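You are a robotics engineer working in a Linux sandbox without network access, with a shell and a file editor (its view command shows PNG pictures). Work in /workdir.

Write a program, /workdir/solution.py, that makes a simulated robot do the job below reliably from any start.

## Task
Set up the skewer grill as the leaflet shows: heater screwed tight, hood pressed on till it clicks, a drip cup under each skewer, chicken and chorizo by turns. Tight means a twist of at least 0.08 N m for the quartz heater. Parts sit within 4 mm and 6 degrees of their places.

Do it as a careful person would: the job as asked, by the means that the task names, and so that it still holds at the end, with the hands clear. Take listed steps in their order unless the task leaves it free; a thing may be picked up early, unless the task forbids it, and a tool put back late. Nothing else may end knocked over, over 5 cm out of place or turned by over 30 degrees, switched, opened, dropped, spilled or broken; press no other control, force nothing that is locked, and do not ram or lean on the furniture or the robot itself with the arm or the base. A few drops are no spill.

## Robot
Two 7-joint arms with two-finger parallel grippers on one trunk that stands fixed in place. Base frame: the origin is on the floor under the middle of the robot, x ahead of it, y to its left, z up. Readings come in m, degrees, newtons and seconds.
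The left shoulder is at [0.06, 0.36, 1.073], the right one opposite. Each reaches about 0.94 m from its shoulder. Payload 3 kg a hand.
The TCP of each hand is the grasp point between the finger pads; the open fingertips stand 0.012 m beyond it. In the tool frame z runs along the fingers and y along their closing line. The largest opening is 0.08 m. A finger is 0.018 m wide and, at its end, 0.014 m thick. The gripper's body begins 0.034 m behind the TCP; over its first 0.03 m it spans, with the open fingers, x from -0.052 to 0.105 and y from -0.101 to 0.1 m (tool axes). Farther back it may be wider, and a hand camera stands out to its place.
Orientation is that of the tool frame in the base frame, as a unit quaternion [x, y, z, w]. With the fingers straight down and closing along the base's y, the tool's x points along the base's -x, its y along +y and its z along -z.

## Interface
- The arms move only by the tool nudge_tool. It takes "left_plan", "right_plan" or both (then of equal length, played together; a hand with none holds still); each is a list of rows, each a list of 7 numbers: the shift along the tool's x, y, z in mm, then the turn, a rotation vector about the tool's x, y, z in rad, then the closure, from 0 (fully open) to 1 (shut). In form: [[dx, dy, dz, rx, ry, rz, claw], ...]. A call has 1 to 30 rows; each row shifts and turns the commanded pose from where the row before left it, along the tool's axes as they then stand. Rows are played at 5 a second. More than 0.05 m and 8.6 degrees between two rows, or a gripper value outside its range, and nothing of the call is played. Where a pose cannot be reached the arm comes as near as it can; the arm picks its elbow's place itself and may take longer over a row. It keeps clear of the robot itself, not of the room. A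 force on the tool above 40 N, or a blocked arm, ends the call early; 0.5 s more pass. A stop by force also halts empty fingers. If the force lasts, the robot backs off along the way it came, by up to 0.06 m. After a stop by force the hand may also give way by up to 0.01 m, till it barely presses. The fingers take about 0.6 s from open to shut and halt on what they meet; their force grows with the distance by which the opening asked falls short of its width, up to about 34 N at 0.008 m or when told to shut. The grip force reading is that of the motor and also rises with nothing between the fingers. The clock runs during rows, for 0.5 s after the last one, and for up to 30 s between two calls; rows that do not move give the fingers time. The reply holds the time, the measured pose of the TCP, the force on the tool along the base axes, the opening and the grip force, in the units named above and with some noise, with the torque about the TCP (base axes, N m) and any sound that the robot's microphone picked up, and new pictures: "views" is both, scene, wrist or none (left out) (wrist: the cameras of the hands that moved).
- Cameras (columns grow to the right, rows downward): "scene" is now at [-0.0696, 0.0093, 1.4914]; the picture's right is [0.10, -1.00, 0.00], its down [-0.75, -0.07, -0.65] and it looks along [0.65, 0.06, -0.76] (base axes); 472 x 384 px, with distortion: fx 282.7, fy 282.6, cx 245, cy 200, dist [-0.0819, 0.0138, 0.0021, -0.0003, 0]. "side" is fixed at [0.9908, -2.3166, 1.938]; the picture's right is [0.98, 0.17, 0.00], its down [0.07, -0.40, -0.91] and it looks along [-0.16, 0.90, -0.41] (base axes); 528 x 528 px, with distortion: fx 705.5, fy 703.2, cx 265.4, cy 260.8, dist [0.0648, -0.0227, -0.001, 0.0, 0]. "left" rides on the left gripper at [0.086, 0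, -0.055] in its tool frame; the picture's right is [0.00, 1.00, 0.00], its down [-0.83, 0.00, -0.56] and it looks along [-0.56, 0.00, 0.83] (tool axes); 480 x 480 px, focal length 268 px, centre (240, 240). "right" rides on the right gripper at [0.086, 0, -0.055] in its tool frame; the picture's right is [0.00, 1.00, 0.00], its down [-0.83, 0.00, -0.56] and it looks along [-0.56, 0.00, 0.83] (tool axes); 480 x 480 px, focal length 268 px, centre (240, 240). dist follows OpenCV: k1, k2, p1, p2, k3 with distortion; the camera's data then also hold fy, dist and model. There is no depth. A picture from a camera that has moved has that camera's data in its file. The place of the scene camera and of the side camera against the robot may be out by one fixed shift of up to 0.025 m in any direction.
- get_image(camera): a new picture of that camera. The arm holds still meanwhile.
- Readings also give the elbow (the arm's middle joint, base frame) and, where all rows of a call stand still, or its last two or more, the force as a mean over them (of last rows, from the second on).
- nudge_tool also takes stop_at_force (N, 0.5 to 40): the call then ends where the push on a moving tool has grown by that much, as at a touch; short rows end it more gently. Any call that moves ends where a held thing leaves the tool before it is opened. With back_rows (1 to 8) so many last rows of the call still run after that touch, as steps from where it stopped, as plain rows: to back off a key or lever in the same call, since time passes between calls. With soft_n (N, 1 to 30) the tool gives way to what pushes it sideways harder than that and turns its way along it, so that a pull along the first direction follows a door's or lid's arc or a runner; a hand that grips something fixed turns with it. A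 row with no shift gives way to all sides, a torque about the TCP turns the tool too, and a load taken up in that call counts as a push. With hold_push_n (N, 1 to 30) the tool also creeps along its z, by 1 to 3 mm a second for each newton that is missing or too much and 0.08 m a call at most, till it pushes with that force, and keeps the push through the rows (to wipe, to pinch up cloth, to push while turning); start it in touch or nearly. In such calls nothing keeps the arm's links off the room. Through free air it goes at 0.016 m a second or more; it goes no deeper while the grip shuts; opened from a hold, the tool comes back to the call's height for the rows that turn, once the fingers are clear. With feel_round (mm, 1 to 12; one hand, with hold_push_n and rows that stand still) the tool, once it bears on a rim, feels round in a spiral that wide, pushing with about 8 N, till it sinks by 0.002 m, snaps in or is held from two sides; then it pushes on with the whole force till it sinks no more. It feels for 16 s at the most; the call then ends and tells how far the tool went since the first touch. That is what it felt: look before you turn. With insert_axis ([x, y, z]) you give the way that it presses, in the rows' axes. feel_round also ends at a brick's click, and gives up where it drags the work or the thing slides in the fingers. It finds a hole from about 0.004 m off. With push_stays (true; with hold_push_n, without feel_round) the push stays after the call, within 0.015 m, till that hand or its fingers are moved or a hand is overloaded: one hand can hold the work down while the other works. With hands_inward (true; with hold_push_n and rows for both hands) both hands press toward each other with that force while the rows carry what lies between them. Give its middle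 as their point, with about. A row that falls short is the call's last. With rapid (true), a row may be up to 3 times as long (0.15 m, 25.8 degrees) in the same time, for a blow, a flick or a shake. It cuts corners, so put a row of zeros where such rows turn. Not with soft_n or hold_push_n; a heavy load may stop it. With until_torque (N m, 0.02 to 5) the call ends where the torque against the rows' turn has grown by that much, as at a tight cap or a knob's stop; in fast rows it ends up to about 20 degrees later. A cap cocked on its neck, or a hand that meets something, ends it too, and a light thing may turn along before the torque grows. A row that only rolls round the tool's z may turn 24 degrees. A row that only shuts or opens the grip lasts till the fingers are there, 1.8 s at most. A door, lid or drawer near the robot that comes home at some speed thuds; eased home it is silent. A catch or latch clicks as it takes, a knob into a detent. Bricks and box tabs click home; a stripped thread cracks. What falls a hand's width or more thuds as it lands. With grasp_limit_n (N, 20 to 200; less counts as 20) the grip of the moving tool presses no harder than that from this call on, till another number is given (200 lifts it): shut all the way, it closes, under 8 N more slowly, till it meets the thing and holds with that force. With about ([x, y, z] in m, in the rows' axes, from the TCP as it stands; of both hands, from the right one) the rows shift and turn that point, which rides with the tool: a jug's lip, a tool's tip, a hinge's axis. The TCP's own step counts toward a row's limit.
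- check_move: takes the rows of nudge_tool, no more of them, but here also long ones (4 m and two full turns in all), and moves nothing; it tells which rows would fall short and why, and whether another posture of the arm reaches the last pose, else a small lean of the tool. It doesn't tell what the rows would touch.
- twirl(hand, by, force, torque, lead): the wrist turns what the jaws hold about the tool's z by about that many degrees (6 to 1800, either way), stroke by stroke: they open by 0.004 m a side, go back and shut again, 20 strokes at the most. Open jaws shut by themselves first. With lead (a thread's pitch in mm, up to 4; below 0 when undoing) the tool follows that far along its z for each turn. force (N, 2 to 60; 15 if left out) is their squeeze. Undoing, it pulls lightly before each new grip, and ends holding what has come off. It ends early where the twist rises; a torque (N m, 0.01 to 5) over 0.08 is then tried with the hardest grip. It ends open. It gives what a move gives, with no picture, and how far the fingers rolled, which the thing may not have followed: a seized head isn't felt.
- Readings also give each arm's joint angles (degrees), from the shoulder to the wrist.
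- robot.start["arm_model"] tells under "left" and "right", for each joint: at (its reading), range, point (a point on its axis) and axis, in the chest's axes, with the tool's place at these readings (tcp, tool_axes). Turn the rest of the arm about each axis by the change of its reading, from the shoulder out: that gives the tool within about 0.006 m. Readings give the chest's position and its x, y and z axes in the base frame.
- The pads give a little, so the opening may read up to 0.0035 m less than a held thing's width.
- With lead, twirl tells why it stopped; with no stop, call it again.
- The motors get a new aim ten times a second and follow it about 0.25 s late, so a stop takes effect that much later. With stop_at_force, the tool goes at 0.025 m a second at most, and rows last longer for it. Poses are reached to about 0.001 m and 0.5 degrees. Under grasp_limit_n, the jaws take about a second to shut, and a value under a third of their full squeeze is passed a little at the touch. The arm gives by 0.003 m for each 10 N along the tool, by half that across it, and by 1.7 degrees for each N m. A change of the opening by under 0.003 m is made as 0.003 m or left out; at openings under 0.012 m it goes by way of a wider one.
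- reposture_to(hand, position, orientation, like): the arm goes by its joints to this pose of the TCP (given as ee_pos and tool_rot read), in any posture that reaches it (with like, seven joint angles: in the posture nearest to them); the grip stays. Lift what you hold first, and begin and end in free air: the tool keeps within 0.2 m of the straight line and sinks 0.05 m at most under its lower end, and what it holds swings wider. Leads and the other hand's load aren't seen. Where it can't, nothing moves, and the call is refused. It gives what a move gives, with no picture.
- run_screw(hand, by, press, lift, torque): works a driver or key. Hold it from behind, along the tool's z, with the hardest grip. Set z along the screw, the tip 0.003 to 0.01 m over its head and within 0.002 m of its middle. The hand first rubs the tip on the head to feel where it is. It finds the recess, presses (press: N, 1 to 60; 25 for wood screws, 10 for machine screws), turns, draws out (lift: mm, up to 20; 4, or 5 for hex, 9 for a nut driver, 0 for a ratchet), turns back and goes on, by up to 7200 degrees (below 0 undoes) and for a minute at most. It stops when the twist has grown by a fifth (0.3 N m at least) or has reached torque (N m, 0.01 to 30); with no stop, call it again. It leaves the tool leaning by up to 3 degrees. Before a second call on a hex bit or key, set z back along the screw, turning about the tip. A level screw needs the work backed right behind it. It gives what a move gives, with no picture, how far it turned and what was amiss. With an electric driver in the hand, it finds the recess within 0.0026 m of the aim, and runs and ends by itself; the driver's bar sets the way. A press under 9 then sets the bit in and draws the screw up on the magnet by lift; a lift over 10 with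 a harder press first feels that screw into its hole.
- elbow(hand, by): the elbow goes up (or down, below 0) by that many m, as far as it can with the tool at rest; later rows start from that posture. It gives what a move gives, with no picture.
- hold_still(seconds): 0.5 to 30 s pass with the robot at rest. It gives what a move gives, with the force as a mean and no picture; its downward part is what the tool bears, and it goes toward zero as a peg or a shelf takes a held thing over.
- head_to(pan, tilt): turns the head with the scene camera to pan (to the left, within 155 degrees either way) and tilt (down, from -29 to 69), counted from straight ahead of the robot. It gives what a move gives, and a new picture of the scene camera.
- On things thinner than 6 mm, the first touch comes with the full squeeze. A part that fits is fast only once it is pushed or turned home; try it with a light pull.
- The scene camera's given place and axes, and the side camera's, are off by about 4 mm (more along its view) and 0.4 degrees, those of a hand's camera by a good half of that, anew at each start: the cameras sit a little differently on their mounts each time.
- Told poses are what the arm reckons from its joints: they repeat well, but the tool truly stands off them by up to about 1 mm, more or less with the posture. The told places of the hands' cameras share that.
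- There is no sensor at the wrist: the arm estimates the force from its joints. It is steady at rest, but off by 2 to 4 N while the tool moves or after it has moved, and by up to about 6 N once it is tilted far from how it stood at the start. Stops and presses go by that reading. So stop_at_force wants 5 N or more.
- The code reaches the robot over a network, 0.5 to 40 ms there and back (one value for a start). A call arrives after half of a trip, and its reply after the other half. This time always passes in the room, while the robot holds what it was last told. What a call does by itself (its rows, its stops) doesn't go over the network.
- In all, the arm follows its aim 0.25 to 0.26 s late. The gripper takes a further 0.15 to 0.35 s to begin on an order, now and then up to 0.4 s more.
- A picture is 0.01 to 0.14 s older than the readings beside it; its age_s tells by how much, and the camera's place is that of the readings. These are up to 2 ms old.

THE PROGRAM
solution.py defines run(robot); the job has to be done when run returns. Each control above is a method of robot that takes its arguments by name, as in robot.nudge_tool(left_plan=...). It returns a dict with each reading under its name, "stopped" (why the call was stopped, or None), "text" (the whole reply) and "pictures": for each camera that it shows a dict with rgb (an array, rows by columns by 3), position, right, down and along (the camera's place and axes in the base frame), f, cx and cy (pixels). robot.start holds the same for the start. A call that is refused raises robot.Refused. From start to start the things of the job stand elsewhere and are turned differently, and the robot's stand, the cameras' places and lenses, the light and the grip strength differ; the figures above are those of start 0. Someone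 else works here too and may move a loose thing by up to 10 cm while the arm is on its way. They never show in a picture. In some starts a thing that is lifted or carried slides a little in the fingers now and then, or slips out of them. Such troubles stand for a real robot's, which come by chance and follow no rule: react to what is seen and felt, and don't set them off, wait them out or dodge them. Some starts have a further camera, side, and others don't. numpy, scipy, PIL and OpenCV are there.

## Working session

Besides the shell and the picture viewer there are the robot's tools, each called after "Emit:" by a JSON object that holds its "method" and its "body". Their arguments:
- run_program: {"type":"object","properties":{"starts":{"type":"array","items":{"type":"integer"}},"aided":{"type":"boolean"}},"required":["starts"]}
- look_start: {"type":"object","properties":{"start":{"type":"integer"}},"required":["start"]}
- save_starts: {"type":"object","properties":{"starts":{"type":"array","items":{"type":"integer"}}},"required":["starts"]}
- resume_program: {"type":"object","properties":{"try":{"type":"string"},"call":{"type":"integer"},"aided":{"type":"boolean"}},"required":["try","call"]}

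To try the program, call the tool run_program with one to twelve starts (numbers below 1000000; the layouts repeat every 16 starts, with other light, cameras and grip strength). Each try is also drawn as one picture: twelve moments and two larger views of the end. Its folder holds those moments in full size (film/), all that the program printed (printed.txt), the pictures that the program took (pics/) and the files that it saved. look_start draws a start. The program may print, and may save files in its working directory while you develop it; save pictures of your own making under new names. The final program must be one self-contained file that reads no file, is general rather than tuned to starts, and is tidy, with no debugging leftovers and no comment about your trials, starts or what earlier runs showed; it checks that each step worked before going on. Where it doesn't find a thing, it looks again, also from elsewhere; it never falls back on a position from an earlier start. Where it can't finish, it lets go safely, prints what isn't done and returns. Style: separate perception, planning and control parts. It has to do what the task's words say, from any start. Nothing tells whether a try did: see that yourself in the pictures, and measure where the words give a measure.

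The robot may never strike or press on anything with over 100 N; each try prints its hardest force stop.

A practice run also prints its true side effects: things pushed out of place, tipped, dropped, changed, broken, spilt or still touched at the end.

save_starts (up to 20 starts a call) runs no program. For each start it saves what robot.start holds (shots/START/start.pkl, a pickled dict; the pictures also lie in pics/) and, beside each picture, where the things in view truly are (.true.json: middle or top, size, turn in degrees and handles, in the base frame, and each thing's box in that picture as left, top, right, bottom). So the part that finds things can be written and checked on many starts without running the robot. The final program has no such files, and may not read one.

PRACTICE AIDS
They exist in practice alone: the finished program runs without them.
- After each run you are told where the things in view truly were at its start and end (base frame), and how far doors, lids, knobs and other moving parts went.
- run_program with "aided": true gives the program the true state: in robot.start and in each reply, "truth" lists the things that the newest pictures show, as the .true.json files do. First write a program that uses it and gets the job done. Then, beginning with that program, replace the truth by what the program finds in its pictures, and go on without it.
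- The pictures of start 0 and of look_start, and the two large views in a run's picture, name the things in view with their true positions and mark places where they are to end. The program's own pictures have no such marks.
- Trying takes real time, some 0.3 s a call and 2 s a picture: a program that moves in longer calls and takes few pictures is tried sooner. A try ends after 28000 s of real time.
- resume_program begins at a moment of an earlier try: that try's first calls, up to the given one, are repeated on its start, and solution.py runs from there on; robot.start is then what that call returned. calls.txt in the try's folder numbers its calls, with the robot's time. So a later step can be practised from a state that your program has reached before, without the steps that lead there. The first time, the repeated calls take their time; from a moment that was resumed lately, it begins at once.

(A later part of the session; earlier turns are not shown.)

```bash
cd /workdir; cat > lib0.py <<'E'
import numpy as np, cv2, pickle
from scipy.spatial.transform import Rotation as Rot
def tool_R(az=0,tilt=0,roll=0):
    R0=Rot.from_quat([0,1,0,0])
    return (Rot.from_euler('z',az,degrees=True)*Rot.from_euler('y',-tilt,degrees=True)*R0*Rot.from_euler('z',roll,degrees=True)).as_matrix()
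class Bot:
    def __init__(s,robot):
        s.r=robot; s.last=robot.start; s.claw={'left':0.,'right':0.}; s.n=0
    def pose(s,h):
        return np.array(s.last[h+'_ee_pos']),Rot.from_quat(s.last[h+'_tool_rot']).as_matrix()
    def rows(s,h,p,R,step=0.04,claw=None):
        p0,R0=s.pose(h)
        if claw is not None: s.claw[h]=claw
        rv=Rot.from_matrix(R0.T@R).as_rotvec()
        n=int(max(1,np.ceil(np.linalg.norm(p-p0)/step),np.ceil(np.degrees(np.linalg.norm(rv))/7)))
        out=[];Rc=R0
        for i in range(n):
            out.append([*map(float,Rc.T@(p-p0)/n*1000),*map(float,rv/n),s.claw[h]]); Rc=Rc@Rot.from_rotvec(rv/n).as_matrix()
        return out
    def play(s,h,rows,**k):
        for i in range(0,len(rows),30):
            s.last=s.r.nudge_tool(**{h+'_plan':rows[i:i+30]},**k)
            if s.last['stopped']: break
        L=s.last
        print(h,L['time_s'],L[h+'_ee_pos'],'F',L[h+'_wrist_force'],'T',L[h+'_torque'],'w',L[h+'_gripper_width'],L[h+'_grasp_force'],L[h+'_joint angles'],L['stopped'],L.get('sound'))
        return L
    def go(s,h,p,R=None,step=0.04,claw=None,**k):
        if R is None: R=s.pose(h)[1]
        print('go',np.round(p,4),end=' ')
        return s.play(h,s.rows(h,np.array(p,float),R,step,claw),**k)
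    def grip(s,h,c,**k):
        s.claw[h]=c
        return s.play(h,[[0,0,0,0,0,0,c]]*2,**k)
    def snap(s,c,name):
        r=s.r.get_image(camera=c); p=r['pictures'][c]
        pickle.dump({**r},open(name+'.pkl','wb'))
        return r
    def look(s,h,target,dist,az,tilt,name):
        R=tool_R(az,tilt); al=R@np.array([-0.5625,0,0.8267])
        p=np.array(target)-al*dist-R@np.array([0.086,0,-0.055])
        s.go(h,p,R); return s.snap(h,name)
E
cat lib0.py > solution.py; cat >> solution.py <<'E'
def run(robot):
    b=Bot(robot)
    print(robot.start.get('truth'))
    b.go('right',[0.55,-0.3,1.1],tool_R())
    print(b.last['text']); print(b.last.keys())
    b.look('right',[1.0,-0.13,0.87],0.33,10,35,'leaf0')
    b.look('right',[1.0,-0.2,0.87],0.22,10,35,'leaf1')
    b.look('right',[1.0,-0.05,0.87],0.22,15,35,'leaf2')
    b.look('right',[0.712,-0.048,0.8],0.25,20,0,'base0')
    b.look('right',[0.712,-0.048,0.8],0.19,20,-20,'base1')
    b.look('right',[0.712,-0.048,0.83],0.25,20,30,'base2')
    b.look('right',[0.78,-0.32,0.86],0.25,0,30,'rack0')
    b.look('right',[0.78,-0.32,0.90],0.25,0,0,'rack1')
    print(robot.check_move(right_plan=[[-200,0,0,0,0,0,0]]))
    b.go('right',[0.55,-0.35,1.1],tool_R())
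    b.look('left',[0.92,0.14,0.82],0.22,-10,25,'heat0')
    b.look('left',[0.882,0.36,0.77],0.18,0,20,'hood0')
    b.look('left',[0.7,0.23,0.75],0.16,0,0,'cup0')
    b.look('left',[0.7,0.23,0.76],0.2,0,25,'cup1')
    b.look('left',[0.75,0.23,0.76],0.4,0,-15,'top')
    r=robot.head_to(pan=0,tilt=40); print(r['text'])
E
```

```text
(no output)
```

Emit:
{"method": "run_program", "body": {"starts": [0], "aided": true}}

```text
start 0: the program ran to its end; ended at 33 s after 30 calls; force stops 0; side effects: none; picture: runs/003_start0/film.png
truly, at the start (base frame, m): red grill base middle [0.712, -0.048, 0.779], turned -83.0 degrees; slotted heater guard middle [0.951, 0.162, 0.81], turned -89.0 degrees; drip cup middle [0.655, 0.143, 0.748], turned -70.0 degrees; chicken skewer middle [0.755, -0.251, 0.84], turned 148.0 degrees; drip cup middle [0.7, 0.23, 0.748], turned -76.0 degrees; chorizo skewer middle [0.824, -0.251, 0.84], turned -59.0 degrees; drip cup middle [0.586, 0.228, 0.748], turned -112.0 degrees; chicken skewer middle [0.754, -0.322, 0.84], turned 27.0 degrees; drip cup middle [0.798, 0.141, 0.748], turned -105.0 degrees; chorizo skewer middle [0.826, -0.319, 0.84], turned -163.0 degrees; drip cup middle [0.82, 0.231, 0.748], turned -89.0 degrees; chicken skewer middle [0.755, -0.39, 0.84], turned -23.0 degrees; drip cup middle [0.685, 0.309, 0.748], turned -84.0 degrees; chorizo skewer middle [0.823, -0.389, 0.84], turned -103.0 degrees; quartz heater middle [0.914, 0.103, 0.804], turned -94.0 degrees; guard hood middle [0.882, 0.36, 0.76], turned -51.0 degrees
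truly, at the end (base frame, m): red grill base middle [0.712, -0.048, 0.779], turned -83.0 degrees; slotted heater guard middle [0.951, 0.162, 0.81], turned -89.0 degrees; drip cup middle [0.655, 0.143, 0.748], turned -70.0 degrees; chicken skewer middle [0.755, -0.251, 0.84], turned 148.0 degrees; drip cup middle [0.7, 0.23, 0.748], turned -76.0 degrees; chorizo skewer middle [0.824, -0.251, 0.84], turned -59.0 degrees; drip cup middle [0.586, 0.228, 0.748], turned -112.0 degrees; chicken skewer middle [0.754, -0.322, 0.84], turned 27.0 degrees; drip cup middle [0.798, 0.141, 0.748], turned -105.0 degrees; chorizo skewer middle [0.826, -0.319, 0.84], turned -163.0 degrees; drip cup middle [0.82, 0.231, 0.748], turned -89.0 degrees; chicken skewer middle [0.755, -0.39, 0.84], turned -23.0 degrees; drip cup middle [0.685, 0.309, 0.748], turned -84.0 degrees; chorizo skewer middle [0.823, -0.389, 0.84], turned -103.0 degrees; quartz heater middle [0.914, 0.103, 0.804], turned -94.0 degrees; guard hood middle [0.882, 0.36, 0.76], turned -51.0 degrees
'foot_top_z': [0.74, 0.756]}, {'name': 'chicken skewer', 'centre': [0.755, -0.39, 0.84], 'size': [0.028, 0.027, 0.172], 'yaw': -23.0, 'tilt': 1, 'foot_top_z': [0.754, 0.926]}, {'name': 'drip cup', 'centre': [0.685, 0.309, 0.748], 'size': [0.053, 0.05, 0.016], 'yaw': -84.0, 'tilt': 0, 'foot_top_z': [0.74, 0.756]}, {'name': 'chorizo skewer', 'centre': [0.823, -0.389, 0.84], 'size': [0.028, 0.027, 0.172], 'yaw': -103.0, 'tilt': 1, 'foot_top_z': [0.754, 0.926]}, {'name': 'quartz heater', 'centre': [0.914, 0.103, 0.804], 'size': [0.028, 0.028, 0.128], 'yaw': -94.0, 'tilt': 0, 'foot_top_z': [0.74, 0.868]}, {'name': 'guard hood', 'centre': [0.882, 0.36, 0.76], 'size': [0.054, 0.054, 0.04], 'yaw': -51.0, 'tilt': 0, 'foot_top_z': [0.74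, 0.78]}], 'pictures': {}}
go [ 0.55 -0.35  1.1 ] right 22.5 [0.5501, -0.3491, 1.1002] F [-0.2, -0.6, 0.6] T [0.07, 0.16, -0.11] w 0.0799 0.0 [-21.1, -11.9, 21.1, 126.7, 4.7, 64.5, -2.2] None None
go [0.8335 0.1553 0.919 ] left 24.5 [0.8334, 0.1552, 0.9194] F [1.1, -0.1, -0.5] T [0.05, 0.06, 0.01] w 0.0799 0.0 [11.9, 44.4, 3.7, 83.3, -9.3, 28.0, 11.4] None None
go [0.8356 0.36   0.8529] left 26.2 [0.8375, 0.3595, 0.8518] F [0.3, -0.2, 1.4] T [0.07, 0.11, 0.02] w 0.0799 0.0 [-3.2, 48.0, 3.8, 86.1, -4.7, 25.7, 2.2] None None
go [0.696  0.23   0.8273] left 27.7 [0.696, 0.2308, 0.8274] F [0.8, -0.4, 1.2] T [0.17, 0.19, -0.04] w 0.0799 0.1 [7.5, 36.3, 4.3, 104.4, -4.2, 39.2, 14.4] None None
go [0.6294 0.23   0.8488] left 29.8 [0.6298, 0.2291, 0.8487] F [1.1, 0.4, -0.2] T [0.04, 0.0, 0.06] w 0.0799 0.0 [25.9, 24.3, -14.9, 134.1, -18.4, -1.8, 32.0] None None
go [0.6871 0.23   1.0623] left 31.5 [0.6862, 0.2302, 1.0637] F [1.1, -1.6, -0.4] T [0.25, 0.09, 0.05] w 0.0799 0.0 [7.2, 26.5, 4.8, 80.5, 0.7, 87.5, 11.5] None None
time_s: 32.6
left_ee_pos: [0.6864, 0.2304, 1.0629]
left_tool_rot: [0.0, 0.992, 0.003, -0.129]
left_wrist_force: [1.4, -1.4, 0.3]
left_torque: [0.21, 0.18, 0.0]
left_gripper_width: 0.0799
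left_grasp_force: 0.3
left_joint angles: [7.3, 26.6, 4.7, 80.5, 0.6, 87.5, 11.6]
left_elbow: [0.2728, 0.3258, 1.319]
right_ee_pos: [0.5507, -0.3488, 1.0995]
right_tool_rot: [0.002, 1.0, 0.0, 0.0]
right_wrist_force: [-0.7, 0.1, 0.8]
right_torque: [0.01, -0.04, 0.0]
right_gripper_width: 0.0799
right_grasp_force: 0.0
right_joint angles: [-21.1, -11.8, 21.1, 126.6, 4.7, 64.4, -2.2]
right_elbow: [0.081, -0.336, 1.398]
chest position: [0.0001, -0.0, 1.0729]
chest axes: [[1.0, 0.0, 0.0], [0.0, 1.0, 0.0], [0.0, 0.0, 1.0]]
head pan, tilt: [0.0, 40.1]
```

```bash
cd /workdir; ls -R runs/003_start0; cut -c1-400 runs/003_start0/printed.txt | head -50; cat runs/003_start0/calls.txt | cut -c1-200
cat > mont.py <<'E'
import sys,pickle,cv2,numpy as np
# mont.py out cols scale files...
out,cols,sc=sys.argv[1],int(sys.argv[2]),float(sys.argv[3])
ims=[]
for f in sys.argv[4:]:
    if f.endswith('pkl'):
        d=pickle.load(open(f,'rb')); k=list(d['pictures'])[0]; im=d['pictures'][k]['rgb'][...,::-1]
        if k in('left','right'): im=im[::-1,::-1]
    else:
        im=cv2.imread(f)
        if 'left' in f or 'right' in f: im=im[::-1,::-1]
    im=cv2.resize(im,None,fx=sc,fy=sc,interpolation=cv2.INTER_CUBIC if sc>1 else cv2.INTER_AREA).copy()
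    cv2.putText(im,f.split('/')[-1],(5,15),0,0.5,(0,255,255),1)
    ims.append(im)
H=max(i.shape[0] for i in ims);W=max(i.shape[1] for i in ims)
rows=(len(ims)+cols-1)//cols
m=np.zeros((rows*H,cols*W,3),np.uint8)
for n,i in enumerate(ims): m[n//cols*H:n//cols*H+i.shape[0],n%cols*W:n%cols*W+i.shape[1]]=i
cv2.imwrite(out,m)
E
R=runs/003_start0; python3 mont.py v/a.png 2 2 $R/leaf1.pkl $R/leaf2.pkl
```

```text
runs/003_start0:
base0.pkl
base1.pkl
base2.pkl
calls.txt
cup0.pkl
cup1.pkl
film
film.png
heat0.pkl
hood0.pkl
leaf0.pkl
leaf1.pkl
leaf2.pkl
pics
printed.txt
rack0.pkl
rack1.pkl
solution.py
top.pkl

runs/003_start0/film:
00_0s.png
01_5s.png
02_5s.png
03_12s.png
04_19s.png
05_19s.png
06_25s.png
07_25s.png
08_30s.png
09_33s.png
10_33s.png
11_33s.png

runs/003_start0/pics:
000_left.json
000_left.png
000_right.json
000_right.png
000_scene.json
000_scene.png
000_side.json
000_side.png
004_right.json
004_right.png
006_right.json
006_right.png
008_right.json
008_right.png
011_right.json
011_right.png
013_right.json
013_right.png
015_right.json
015_right.png
018_right.json
018_right.png
020_right.json
020_right.png
025_left.json
025_left.png
027_left.json
027_left.png
029_left.json
029_left.png
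032_left.json
032_left.png
034_left.json
034_left.png
035_scene.json
035_scene.png
[{'name': 'red grill base', 'centre': [0.712, -0.048, 0.779], 'size': [0.228, 0.228, 0.078], 'yaw': -83.0, 'tilt': 0, 'foot_top_z': [0.74, 0.818]}, {'name': 'slotted heater guard', 'centre': [0.951, 0.162, 0.81], 'size': [0.056, 0.056, 0.14], 'yaw': -89.0, 'tilt': 0, 'foot_top_z': [0.74, 0.88]}, {'name': 'drip cup', 'centre': [0.655, 0.143, 0.748], 'size': [0.053, 0.05, 0.016], 'yaw': -70.0, 'tilt
go [ 0.55 -0.3   1.1 ] right 2.5 [0.5503, -0.2991, 1.1006] F [0.8, 0.1, 0.7] T [-0.05, 0.08, -0.09] w 0.0799 0.0 [-21.7, -11.7, 27.2, 125.8, 5.7, 64.9, 2.7] None None
time_s: 2.5
left_ee_pos: [0.6249, 0.2333, 1.0263]
left_tool_rot: [0.001, 1.0, 0.0, 0.0]
left_wrist_force: [-0.4, -0.1, -0.2]
left_torque: [0.05, -0.03, 0.02]
left_gripper_width: 0.0799
left_grasp_force: 0.1
left_joint angles: [7.6, 7.8, 5.2, 115.5, -0.8, 56.7, 13.2]
left_elbow: [0.182, 0.336, 1.375]
right_ee_pos: [0.5503, -0.2991, 1.1006]
right_tool_rot: [0.001, 1.0, -0.002, -0.001]
right_wrist_force: [0.8, 0.1, 0.7]
right_torque: [-0.05, 0.08, -0.09]
right_gripper_width: 0.0799
right_grasp_force: 0.0
right_joint angles: [-21.7, -11.7, 27.2, 125.8, 5.7, 64.9, 2.7]
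right_elbow: [0.081, -0.328, 1.3971]
right joints allow a turn about the tool's z of: [120.0, -210.0]
chest position: [-0.0, -0.0001, 1.0729]
chest axes: [[1.0, 0.0, 0.0001], [0.0, 1.0, 0.0001], [-0.0001, -0.0001, 1.0]]
head pan, tilt: [5.6, 49.2]
dict_keys(['stopped', 'text', 'time_s', 'left_ee_pos', 'left_tool_rot', 'left_wrist_force', 'left_torque', 'left_gripper_width', 'left_grasp_force', 'left_joint angles', 'left_elbow', 'right_ee_pos', 'right_tool_rot', 'right_wrist_force', 'right_torque', 'right_gripper_width', 'right_grasp_force', 'right_joint angles', 'right_elbow', "right joints allow a turn about the tool's z of", 'chest positi
go [ 0.7966 -0.1659  0.9913] right 5.5 [0.7963, -0.1655, 0.9923] F [-1.4, -0.9, 0.0] T [0.11, 0.14, -0.07] w 0.0799 0.0 [-4.9, 32.2, 20.4, 99.6, -36.2, 17.2, 30.8] None None
go [ 0.8979 -0.218   0.9523] right 7.6 [0.8978, -0.2181, 0.953] F [-0.9, -1.1, -0.5] T [0.16, 0.15, -0.04] w 0.0799 0.1 [-6.8, 52.2, 22.2, 72.8, -31.6, 24.4, 16.8] None None
go [ 0.8998 -0.0768  0.9523] right 9.6 [0.9004, -0.0775, 0.9516] F [-0.7, -0.5, -0.2] T [0.12, 0.16, -0.11] w 0.0799 0.1 [7.4, 61.7, 20.5, 54.3, -31.1, 33.1, 18.4] None None
go [ 0.6607 -0.0667  0.9517] right 12.1 [0.6605, -0.0655, 0.9505] F [-0.7, -0.3, -0.4] T [0.03, -0.01, 0.08] w 0.0799 0.0 [-1.5, 31.9, 32.3, 97.4, -19.6, 56.3, 17.9] None None
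go [ 0.7264 -0.0428  0.9031] right 14.3 [0.7219, -0.0457, 0.9063] F [-0.2, 0.1, 0.4] T [-0.09, 0.05, -0.11] w 0.0799 0.0 [18.8, 70.4, 21.2, 29.3, -17.4, 100.9, 9.0] None None
go [ 0.5963 -0.0901  0.934 ] right 16.9 [0.5964, -0.09, 0.9334] F [-1.8, -0.3, 0.1] T [0.08, 0.14, -0.04] w 0.0799 0.1 [11.9, 14.8, 9.7, 132.4, -43.9, 3.9, 43.9] None None
go [ 0.6569 -0.32    0.964 ] right 18.7 [0.6564, -0.3196, 0.9652] F [0.6, -1.2, -0.5] T [0.3, 0.15, -0.03] w 0.0799 0.2 [-11.2, 10.0, 12.2, 135.1, -24.3, 5.5, 23.6] None None
go [ 0.7254 -0.32    1.0517] right 20.2 [0.7252, -0.3212, 1.0512] F [0.0, -0.3, 0.3] T [-0.06, 0.09, -0.12] w 0.0799 0.2 [-16.1, 23.3, 23.1, 91.6, -9.5, 67.1, 9.3] None None
{'stopped': None, 'text': 'right hand would fall short: row 1 (row 1: the arm is stretched; short by 0.084 m and 0.0 degrees; no clear posture reaches the last pose from here)', 'right hand would fall short': 'row 1 (row 1: the arm is stretched; short by 0.084 m and 0.0 degrees; no clear posture reaches the last pose from here)', 'truth': [{'name': 'red grill base', 'centre': [0.712, -0.048, 0.779
go [ 0.55 -0.35  1.1 ] right 22.5 [0.5501, -0.3491, 1.1002] F [-0.2, -0.6, 0.6] T [0.07, 0.16, -0.11] w 0.0799 0.0 [-21.1, -11.9, 21.1, 126.7, 4.7, 64.5, -2.2] None None
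go [0.8335 0.1553 0.919 ] left 24.5 [0.8334, 0.1552, 0.9194] F [1.1, -0.1, -0.5] T [0.05, 0.06, 0.01] w 0.0799 0.0 [11.9, 44.4, 3.7, 83.3, -9.3, 28.0, 11.4] None None
go [0.8356 0.36   0.8529] left 26.2 [0.8375, 0.3595, 0.8518] F [0.3, -0.2, 1.4] T [0.07, 0.11, 0.02] w 0.0799 0.0 [-3.2, 48.0, 3.8, 86.1, -4.7, 25.7, 2.2] None None
go [0.696  0.23   0.8273] left 27.7 [0.696, 0.2308, 0.8274] F [0.8, -0.4, 1.2] T [0.17, 0.19, -0.04] w 0.0799 0.1 [7.5, 36.3, 4.3, 104.4, -4.2, 39.2, 14.4] None None
go [0.6294 0.23   0.8488] left 29.8 [0.6298, 0.2291, 0.8487] F [1.1, 0.4, -0.2] T [0.04, 0.0, 0.06] w 0.0799 0.0 [25.9, 24.3, -14.9, 134.1, -18.4, -1.8, 32.0] None None
go [0.6871 0.23   1.0623] left 31.5 [0.6862, 0.2302, 1.0637] F [1.1, -1.6, -0.4] T [0.25, 0.09, 0.05] w 0.0799 0.0 [7.2, 26.5, 4.8, 80.5, 0.7, 87.5, 11.5] None None
time_s: 32.6
left_ee_pos: [0.6864, 0.2304, 1.0629]
left_tool_rot: [0.0, 0.992, 0.003, -0.129]
left_wrist_force: [1.4, -1.4, 0.3]
left_torque: [0.21, 0.18, 0.0]
left_gripper_width: 0.0799
left_grasp_force: 0.3
left_joint angles: [7.3, 26.6, 4.7, 80.5, 0.6, 87.5, 11.6]
left_elbow: [0.2728, 0.3258, 1.319]
right_ee_pos: [0.5507, -0.3488, 1.0995]
right_tool_rot: [0.002, 1.0, 0.0, 0.0]
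1 2.5 s nudge_tool
2 5.5 s nudge_tool
3 5.5 s get_image
4 7.6 s nudge_tool
5 7.6 s get_image
6 9.6 s nudge_tool
7 9.6 s get_image
8 12.1 s nudge_tool
9 12.1 s get_image
10 14.3 s nudge_tool
11 14.3 s get_image
12 16.9 s nudge_tool
13 16.9 s get_image
14 18.7 s nudge_tool
15 18.7 s get_image
16 20.2 s nudge_tool
17 20.2 s get_image
18 20.2 s check_move
19 22.5 s nudge_tool
20 24.5 s nudge_tool
21 24.5 s get_image
22 26.2 s nudge_tool
23 26.2 s get_image
24 27.7 s nudge_tool
25 27.7 s get_image
26 29.8 s nudge_tool
27 29.8 s get_image
28 31.5 s nudge_tool
29 31.5 s get_image
30 32.6 s head_to
```

View /workdir/v/a.png

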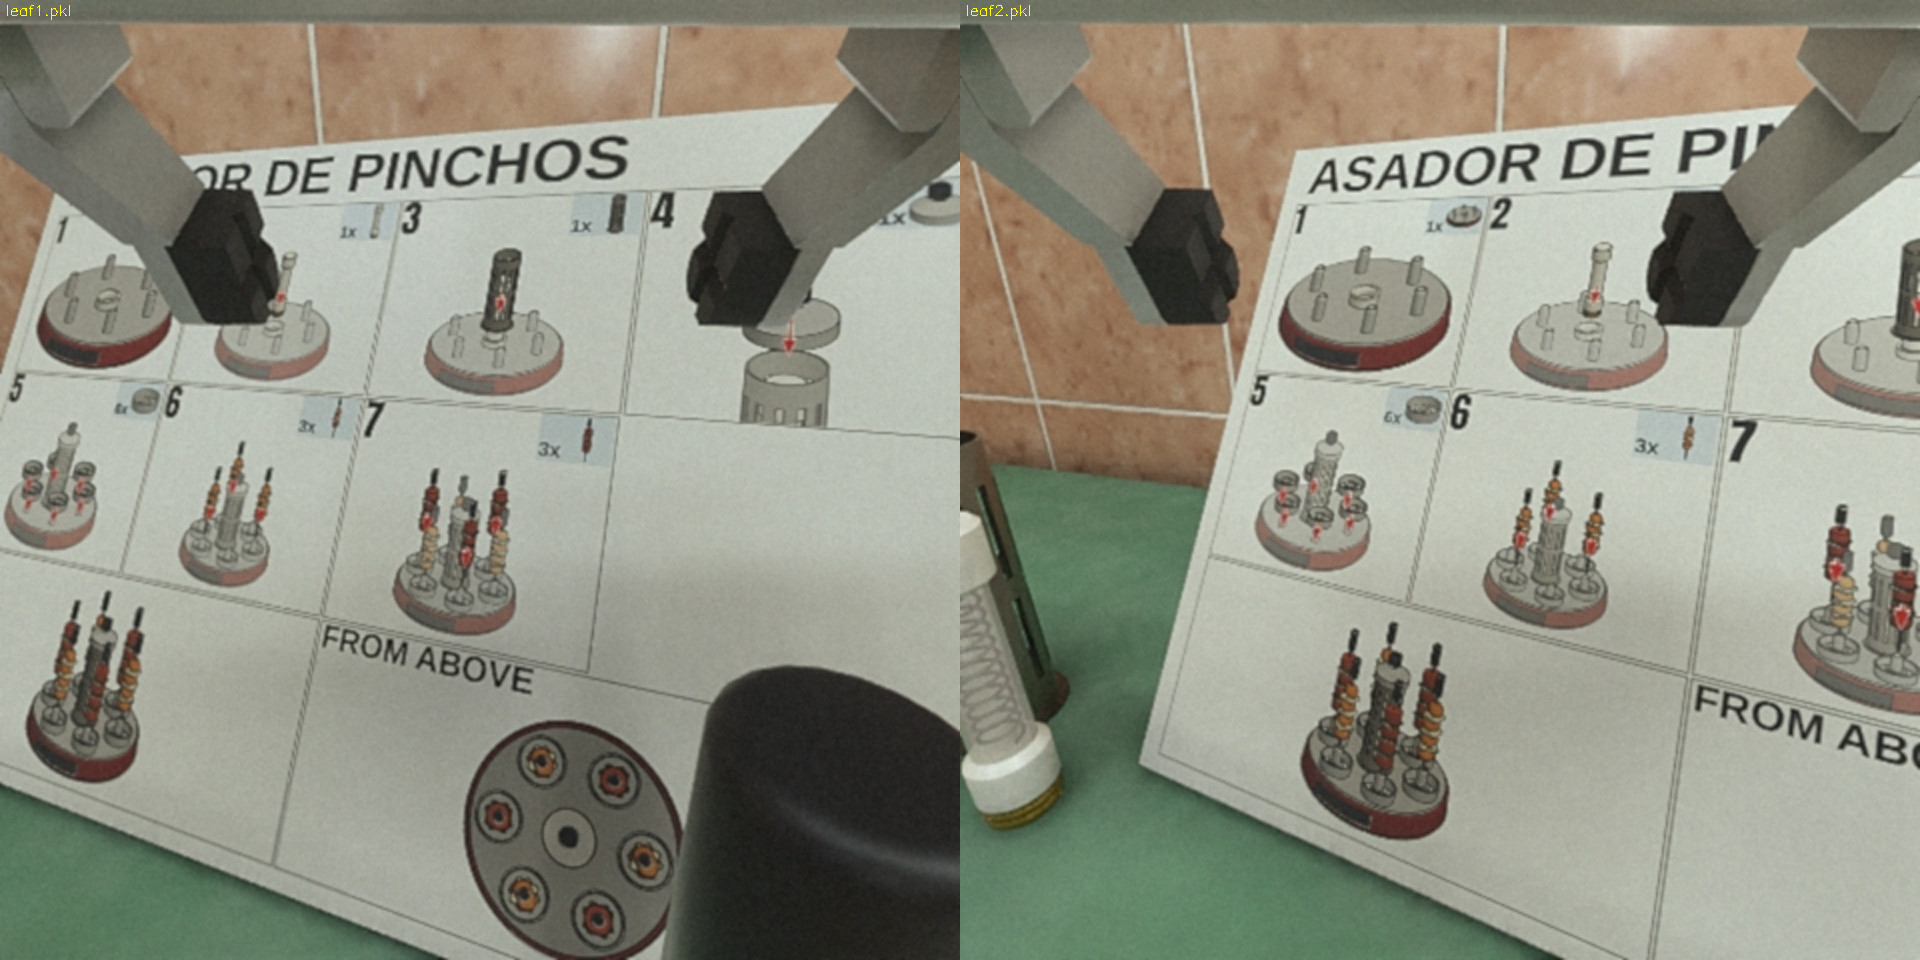

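```bash
cd /workdir; R=runs/003_start0; python3 mont.py v/a.png 2 2 $R/base{0,1,2}.pkl $R/heat0.pkl;  python3 mont.py v/b.png 3 1.35 $R/{rack0,rack1,hood0,cup0,cup1,top}.pkl
```

```text
(no output)
```

View /workdir/v/a.png

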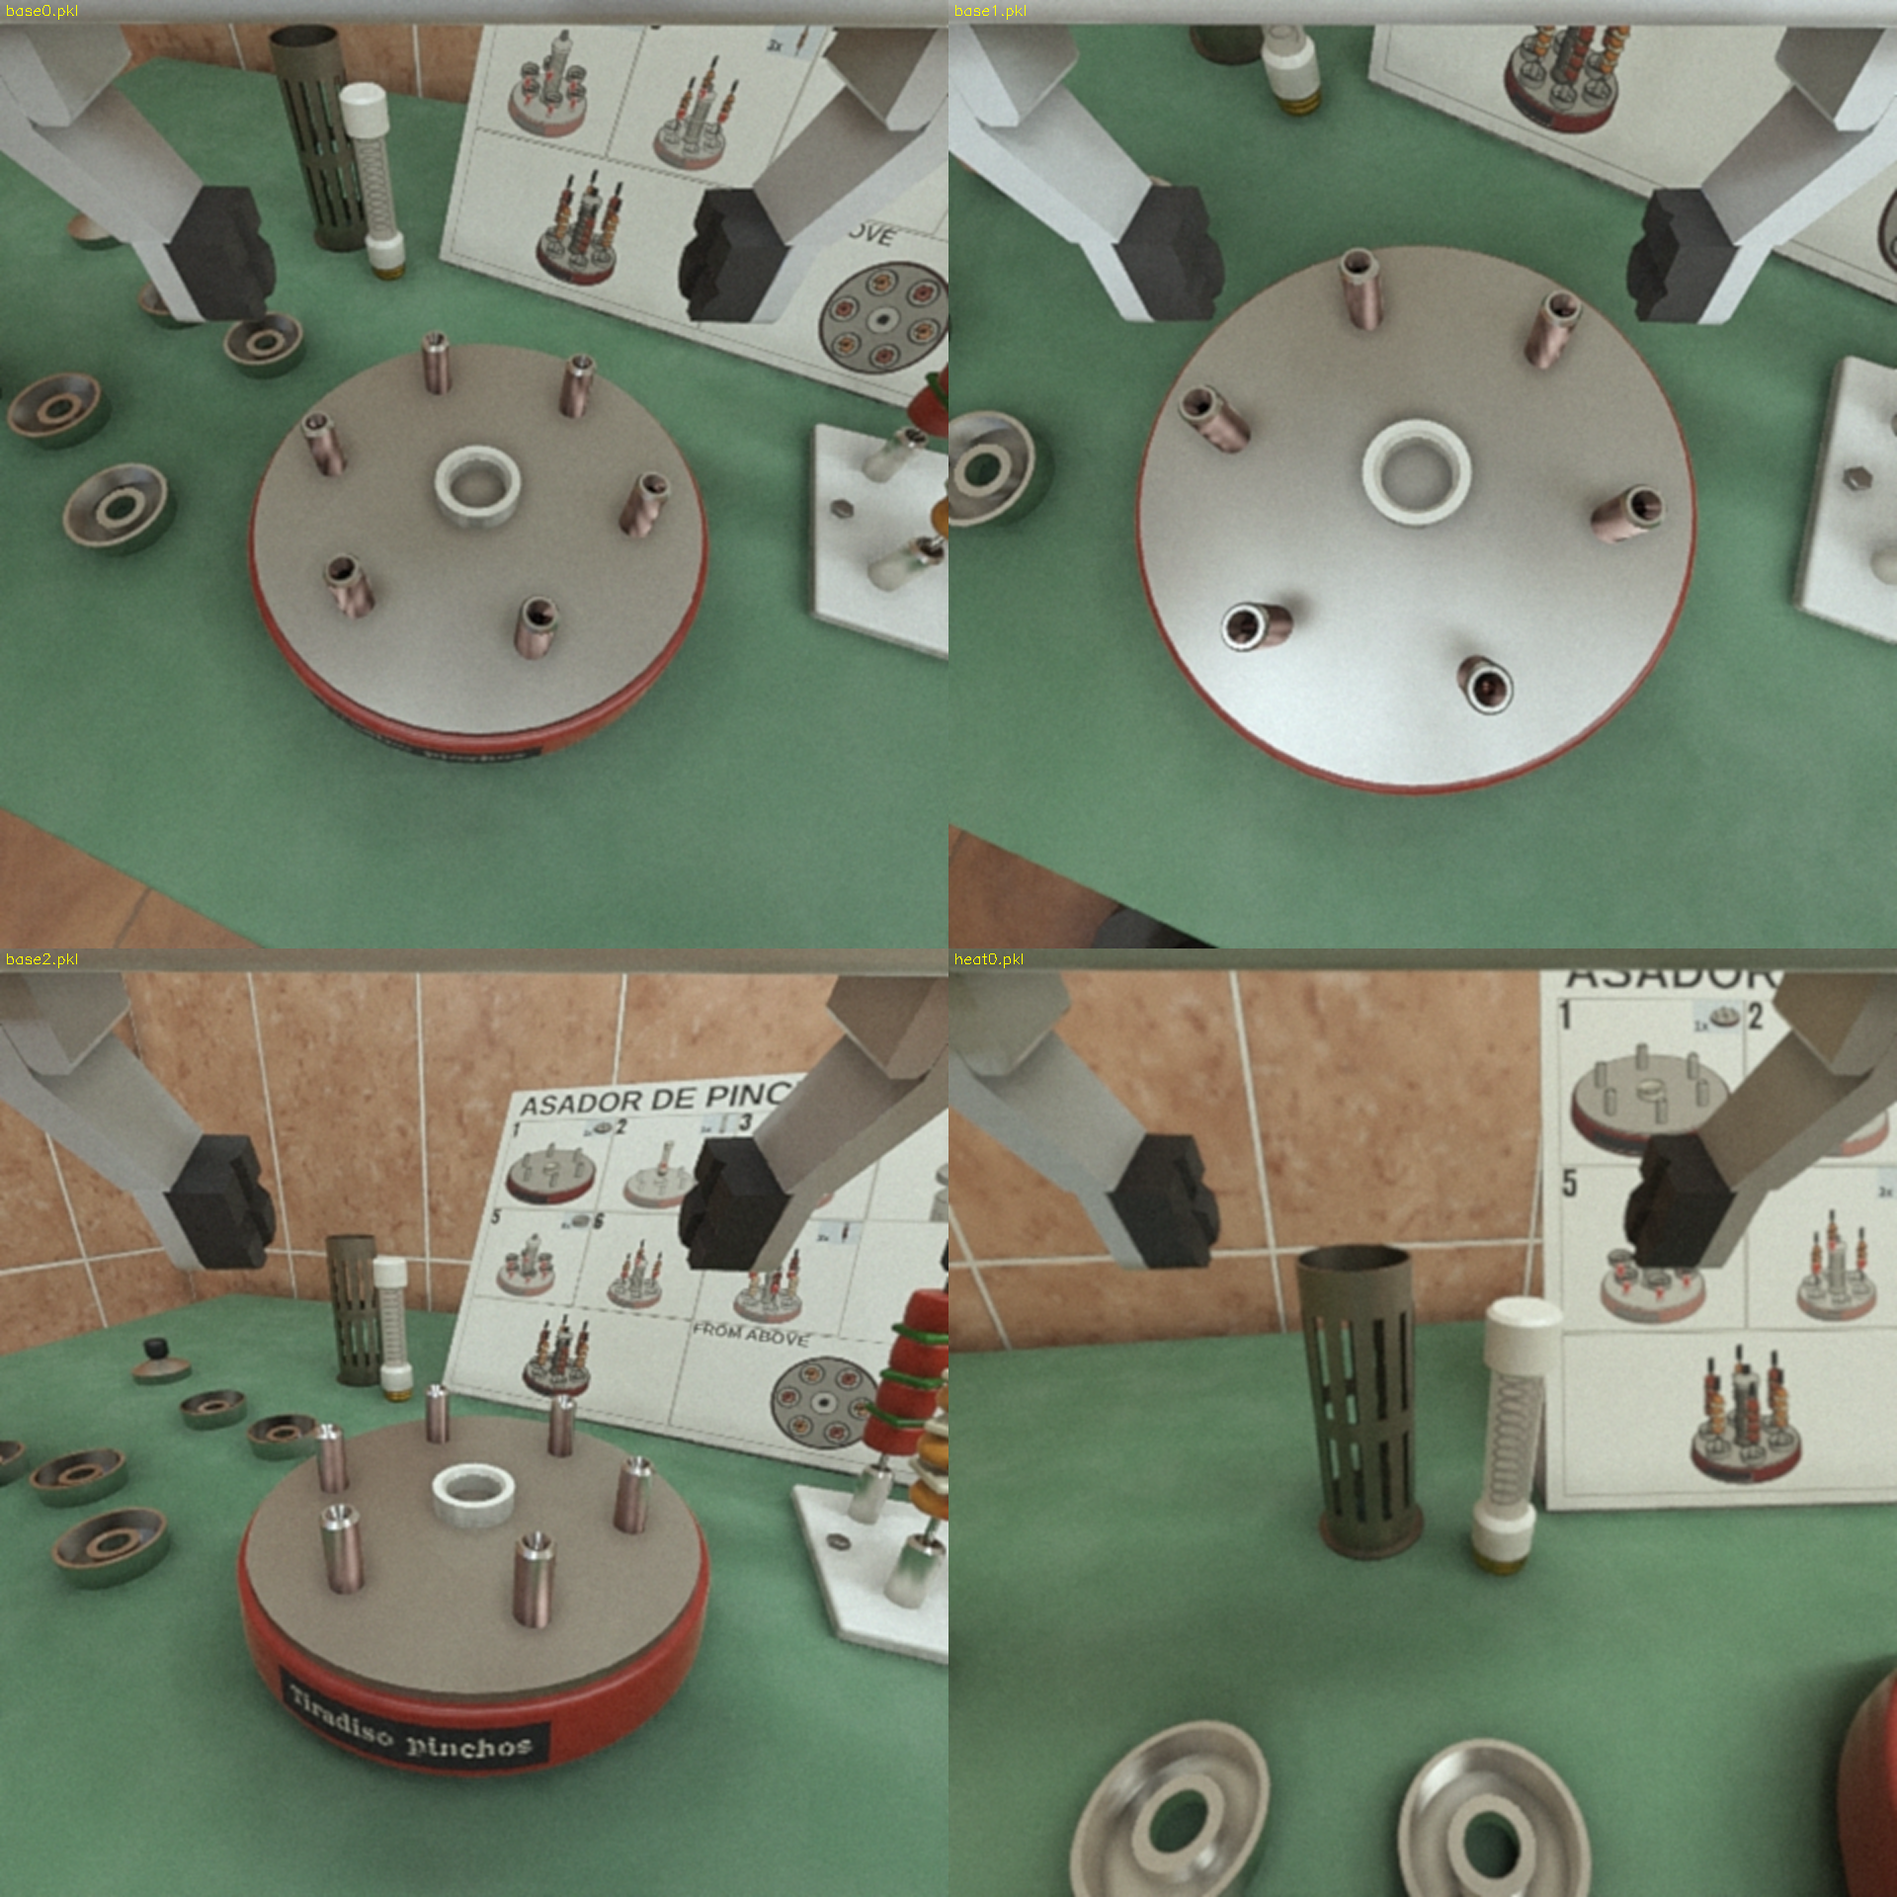

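View /workdir/v/b.png

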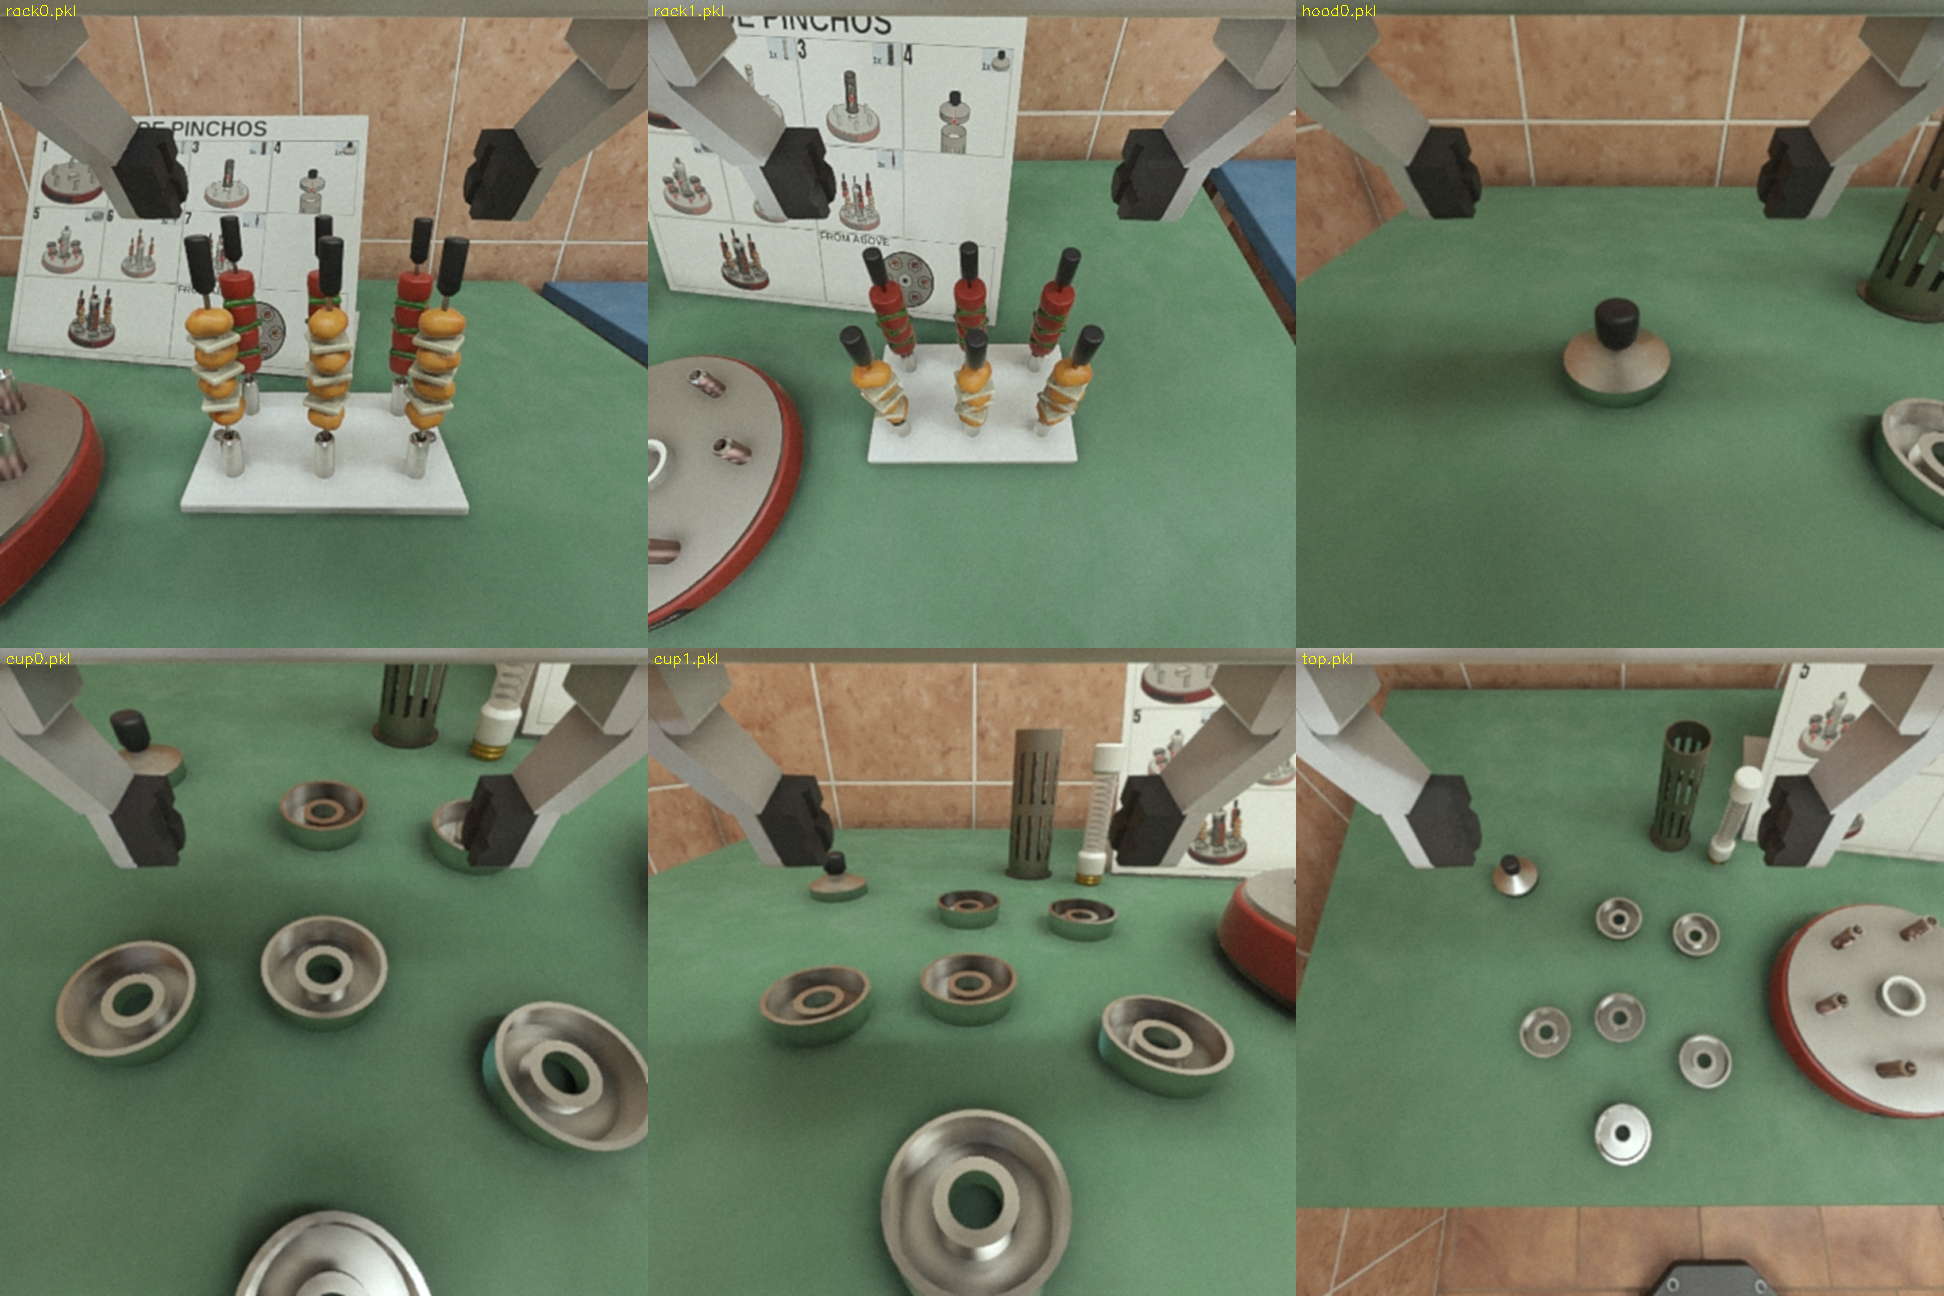

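View /workdir/runs/003_start0/film.png

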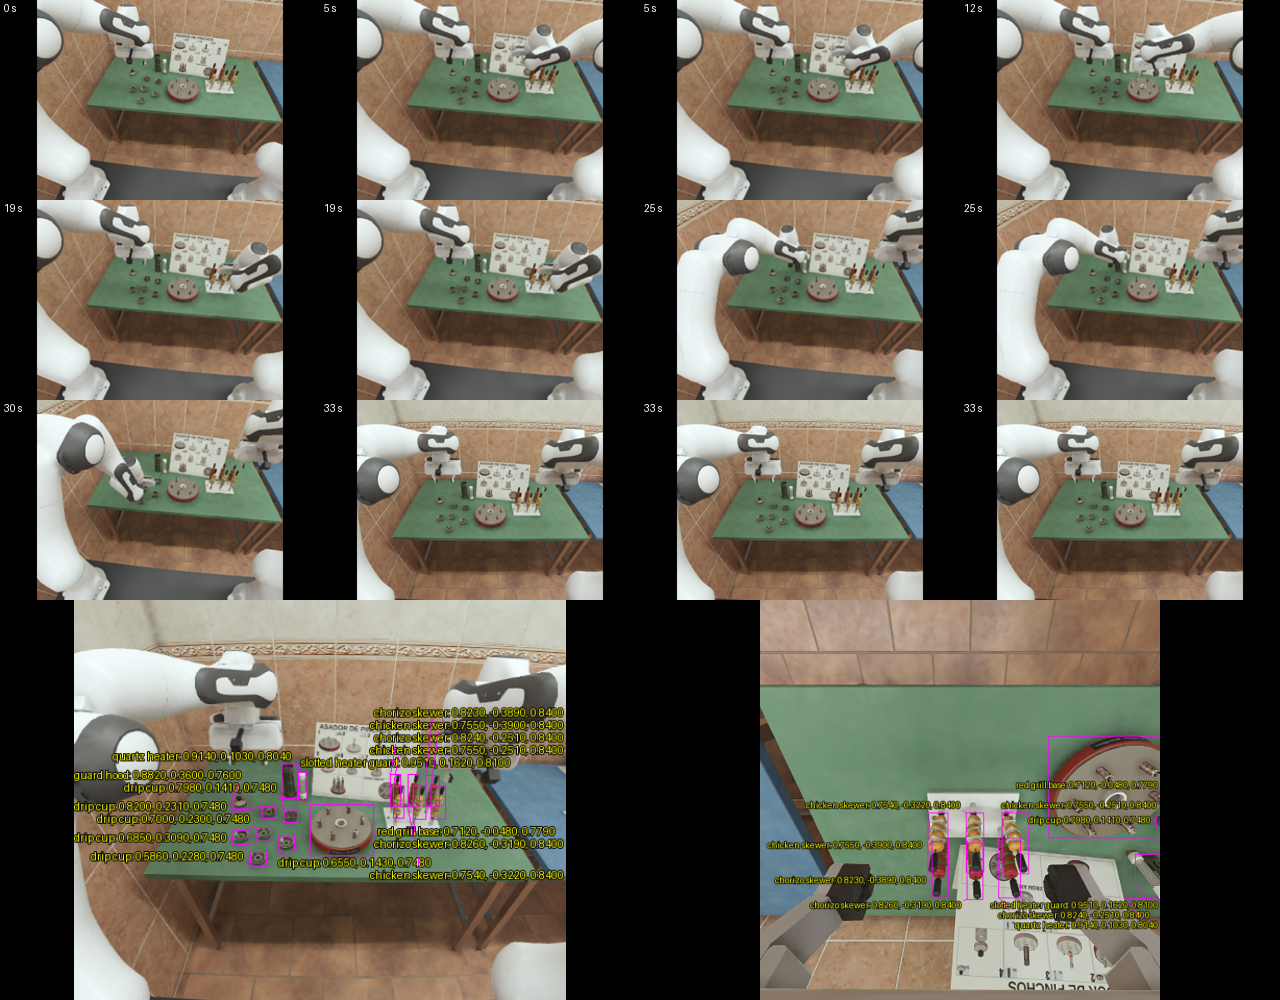

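```bash
cd /workdir; cat > cam0.py <<'E'
import numpy as np,cv2,pickle
class Cam:
    def __init__(s,p):
        s.rgb=p['rgb'];s.pos=np.array(p['position']);s.R=np.array([p['right'],p['down'],p['along']]).T
        u,_,vt=np.linalg.svd(s.R);s.R=u@vt
        s.f=p['f'];s.c=np.array([p['cx'],p['cy']])-0.5
    def proj(s,P):
        q=(np.asarray(P)-s.pos)@s.R
        return q[...,:2]/q[...,2:]*s.f+s.c
    def ray(s,uv):
        d=np.r_[(np.array(uv)-s.c)/s.f,1];return s.R@d/np.linalg.norm(d)
    def plane(s,o,a,b,half,res):
        g=np.arange(-half[0],half[0],res);h=np.arange(-half[1],half[1],res)
        P=np.array(o)+g[None,:,None]*np.array(a)+h[:,None,None]*np.array(b)
        uv=s.proj(P).astype(np.float32)
        im=cv2.remap(s.rgb,uv[...,0],uv[...,1],cv2.INTER_CUBIC)[...,::-1].copy()
        for k in range(-30,31):
            x=int(round((k*0.01+half[0])/res));y=int(round((k*0.01+half[1])/res))
            cv2.line(im,(x,0),(x,12),(0,255,255));cv2.putText(im,str(k*10),(x+2,22),0,0.35,(0,255,255))
            cv2.line(im,(0,y),(12,y),(0,255,255));cv2.putText(im,str(-k*10),(14,y+4),0,0.35,(0,255,255))
            for j in range(-30,31): cv2.circle(im,(x,int(round((j*0.01+half[1])/res))),1,(255,0,255),-1)
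        return im
    def top(s,o,half,res): return s.plane(o,[0,-1,0],[-1,0,0],(half,half),res)
    def side(s,o,half,res):
        d=np.array(o)-s.pos;d[2]=0;d/=np.linalg.norm(d)
        return s.plane(o,np.cross(d,[0,0,1]),[0,0,-1],half,res)
def load(f):
    d=pickle.load(open(f,'rb'));return Cam(list(d['pictures'].values())[0])
E
cat > t.py <<'E'
from cam0 import *
R='runs/003_start0/'
a=load(R+'base1.pkl');c=load(R+'cup1.pkl');b=load(R+'base2.pkl')
cv2.imwrite('v/a.png',np.vstack([np.hstack([a.top([0.712,-0.048,0.818],0.12,0.00025),a.top([0.712,-0.048,0.79],0.12,0.00025)]),np.hstack([c.top([0.586,0.228,0.756],0.04,0.00025/3),b.side([0.712,-0.048,0.79],(0.04,0.04),0.00025/3)])]))
h=load(R+'heat0.pkl');c=load(R+'cup1.pkl');r=load(R+'rack0.pkl');o=load(R+'hood0.pkl')
S=((0.035,0.1),0.0002)
cv2.imwrite('v/b.png',np.hstack([h.side([0.914,0.103,0.83],*S),h.side([0.951,0.162,0.83],*S),r.side([0.754,-0.322,0.83],*S),r.side([0.823,-0.389,0.83],*S),o.side([0.882,0.36,0.83],*S)]))
E
python3 t.py
cat > kin0.py <<'E'
import numpy as np,pickle
from scipy.spatial.transform import Rotation as Rot
s=pickle.load(open('shots/0/start.pkl','rb'))
for h in('left','right'):
    m=s['arm_model'][h]
    P=np.array(m['point']);print([np.linalg.norm(P[i+1]-P[i]).round(4) for i in range(6)],np.linalg.norm(P[6]-m['tcp']),np.array(m['tcp'])-P[5])
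E
python3 kin0.py
```

```text
[np.float64(0.0), np.float64(0.316), np.float64(0.0825), np.float64(0.3927), np.float64(0.0), np.float64(0.1385)] 0.1000000499999875 [ 0.0857 -0.0201 -0.207 ]
[np.float64(0.0), np.float64(0.3159), np.float64(0.0825), np.float64(0.3928), np.float64(0.0), np.float64(0.1386)] 0.1 [ 0.0669 -0.0572 -0.207 ]
```

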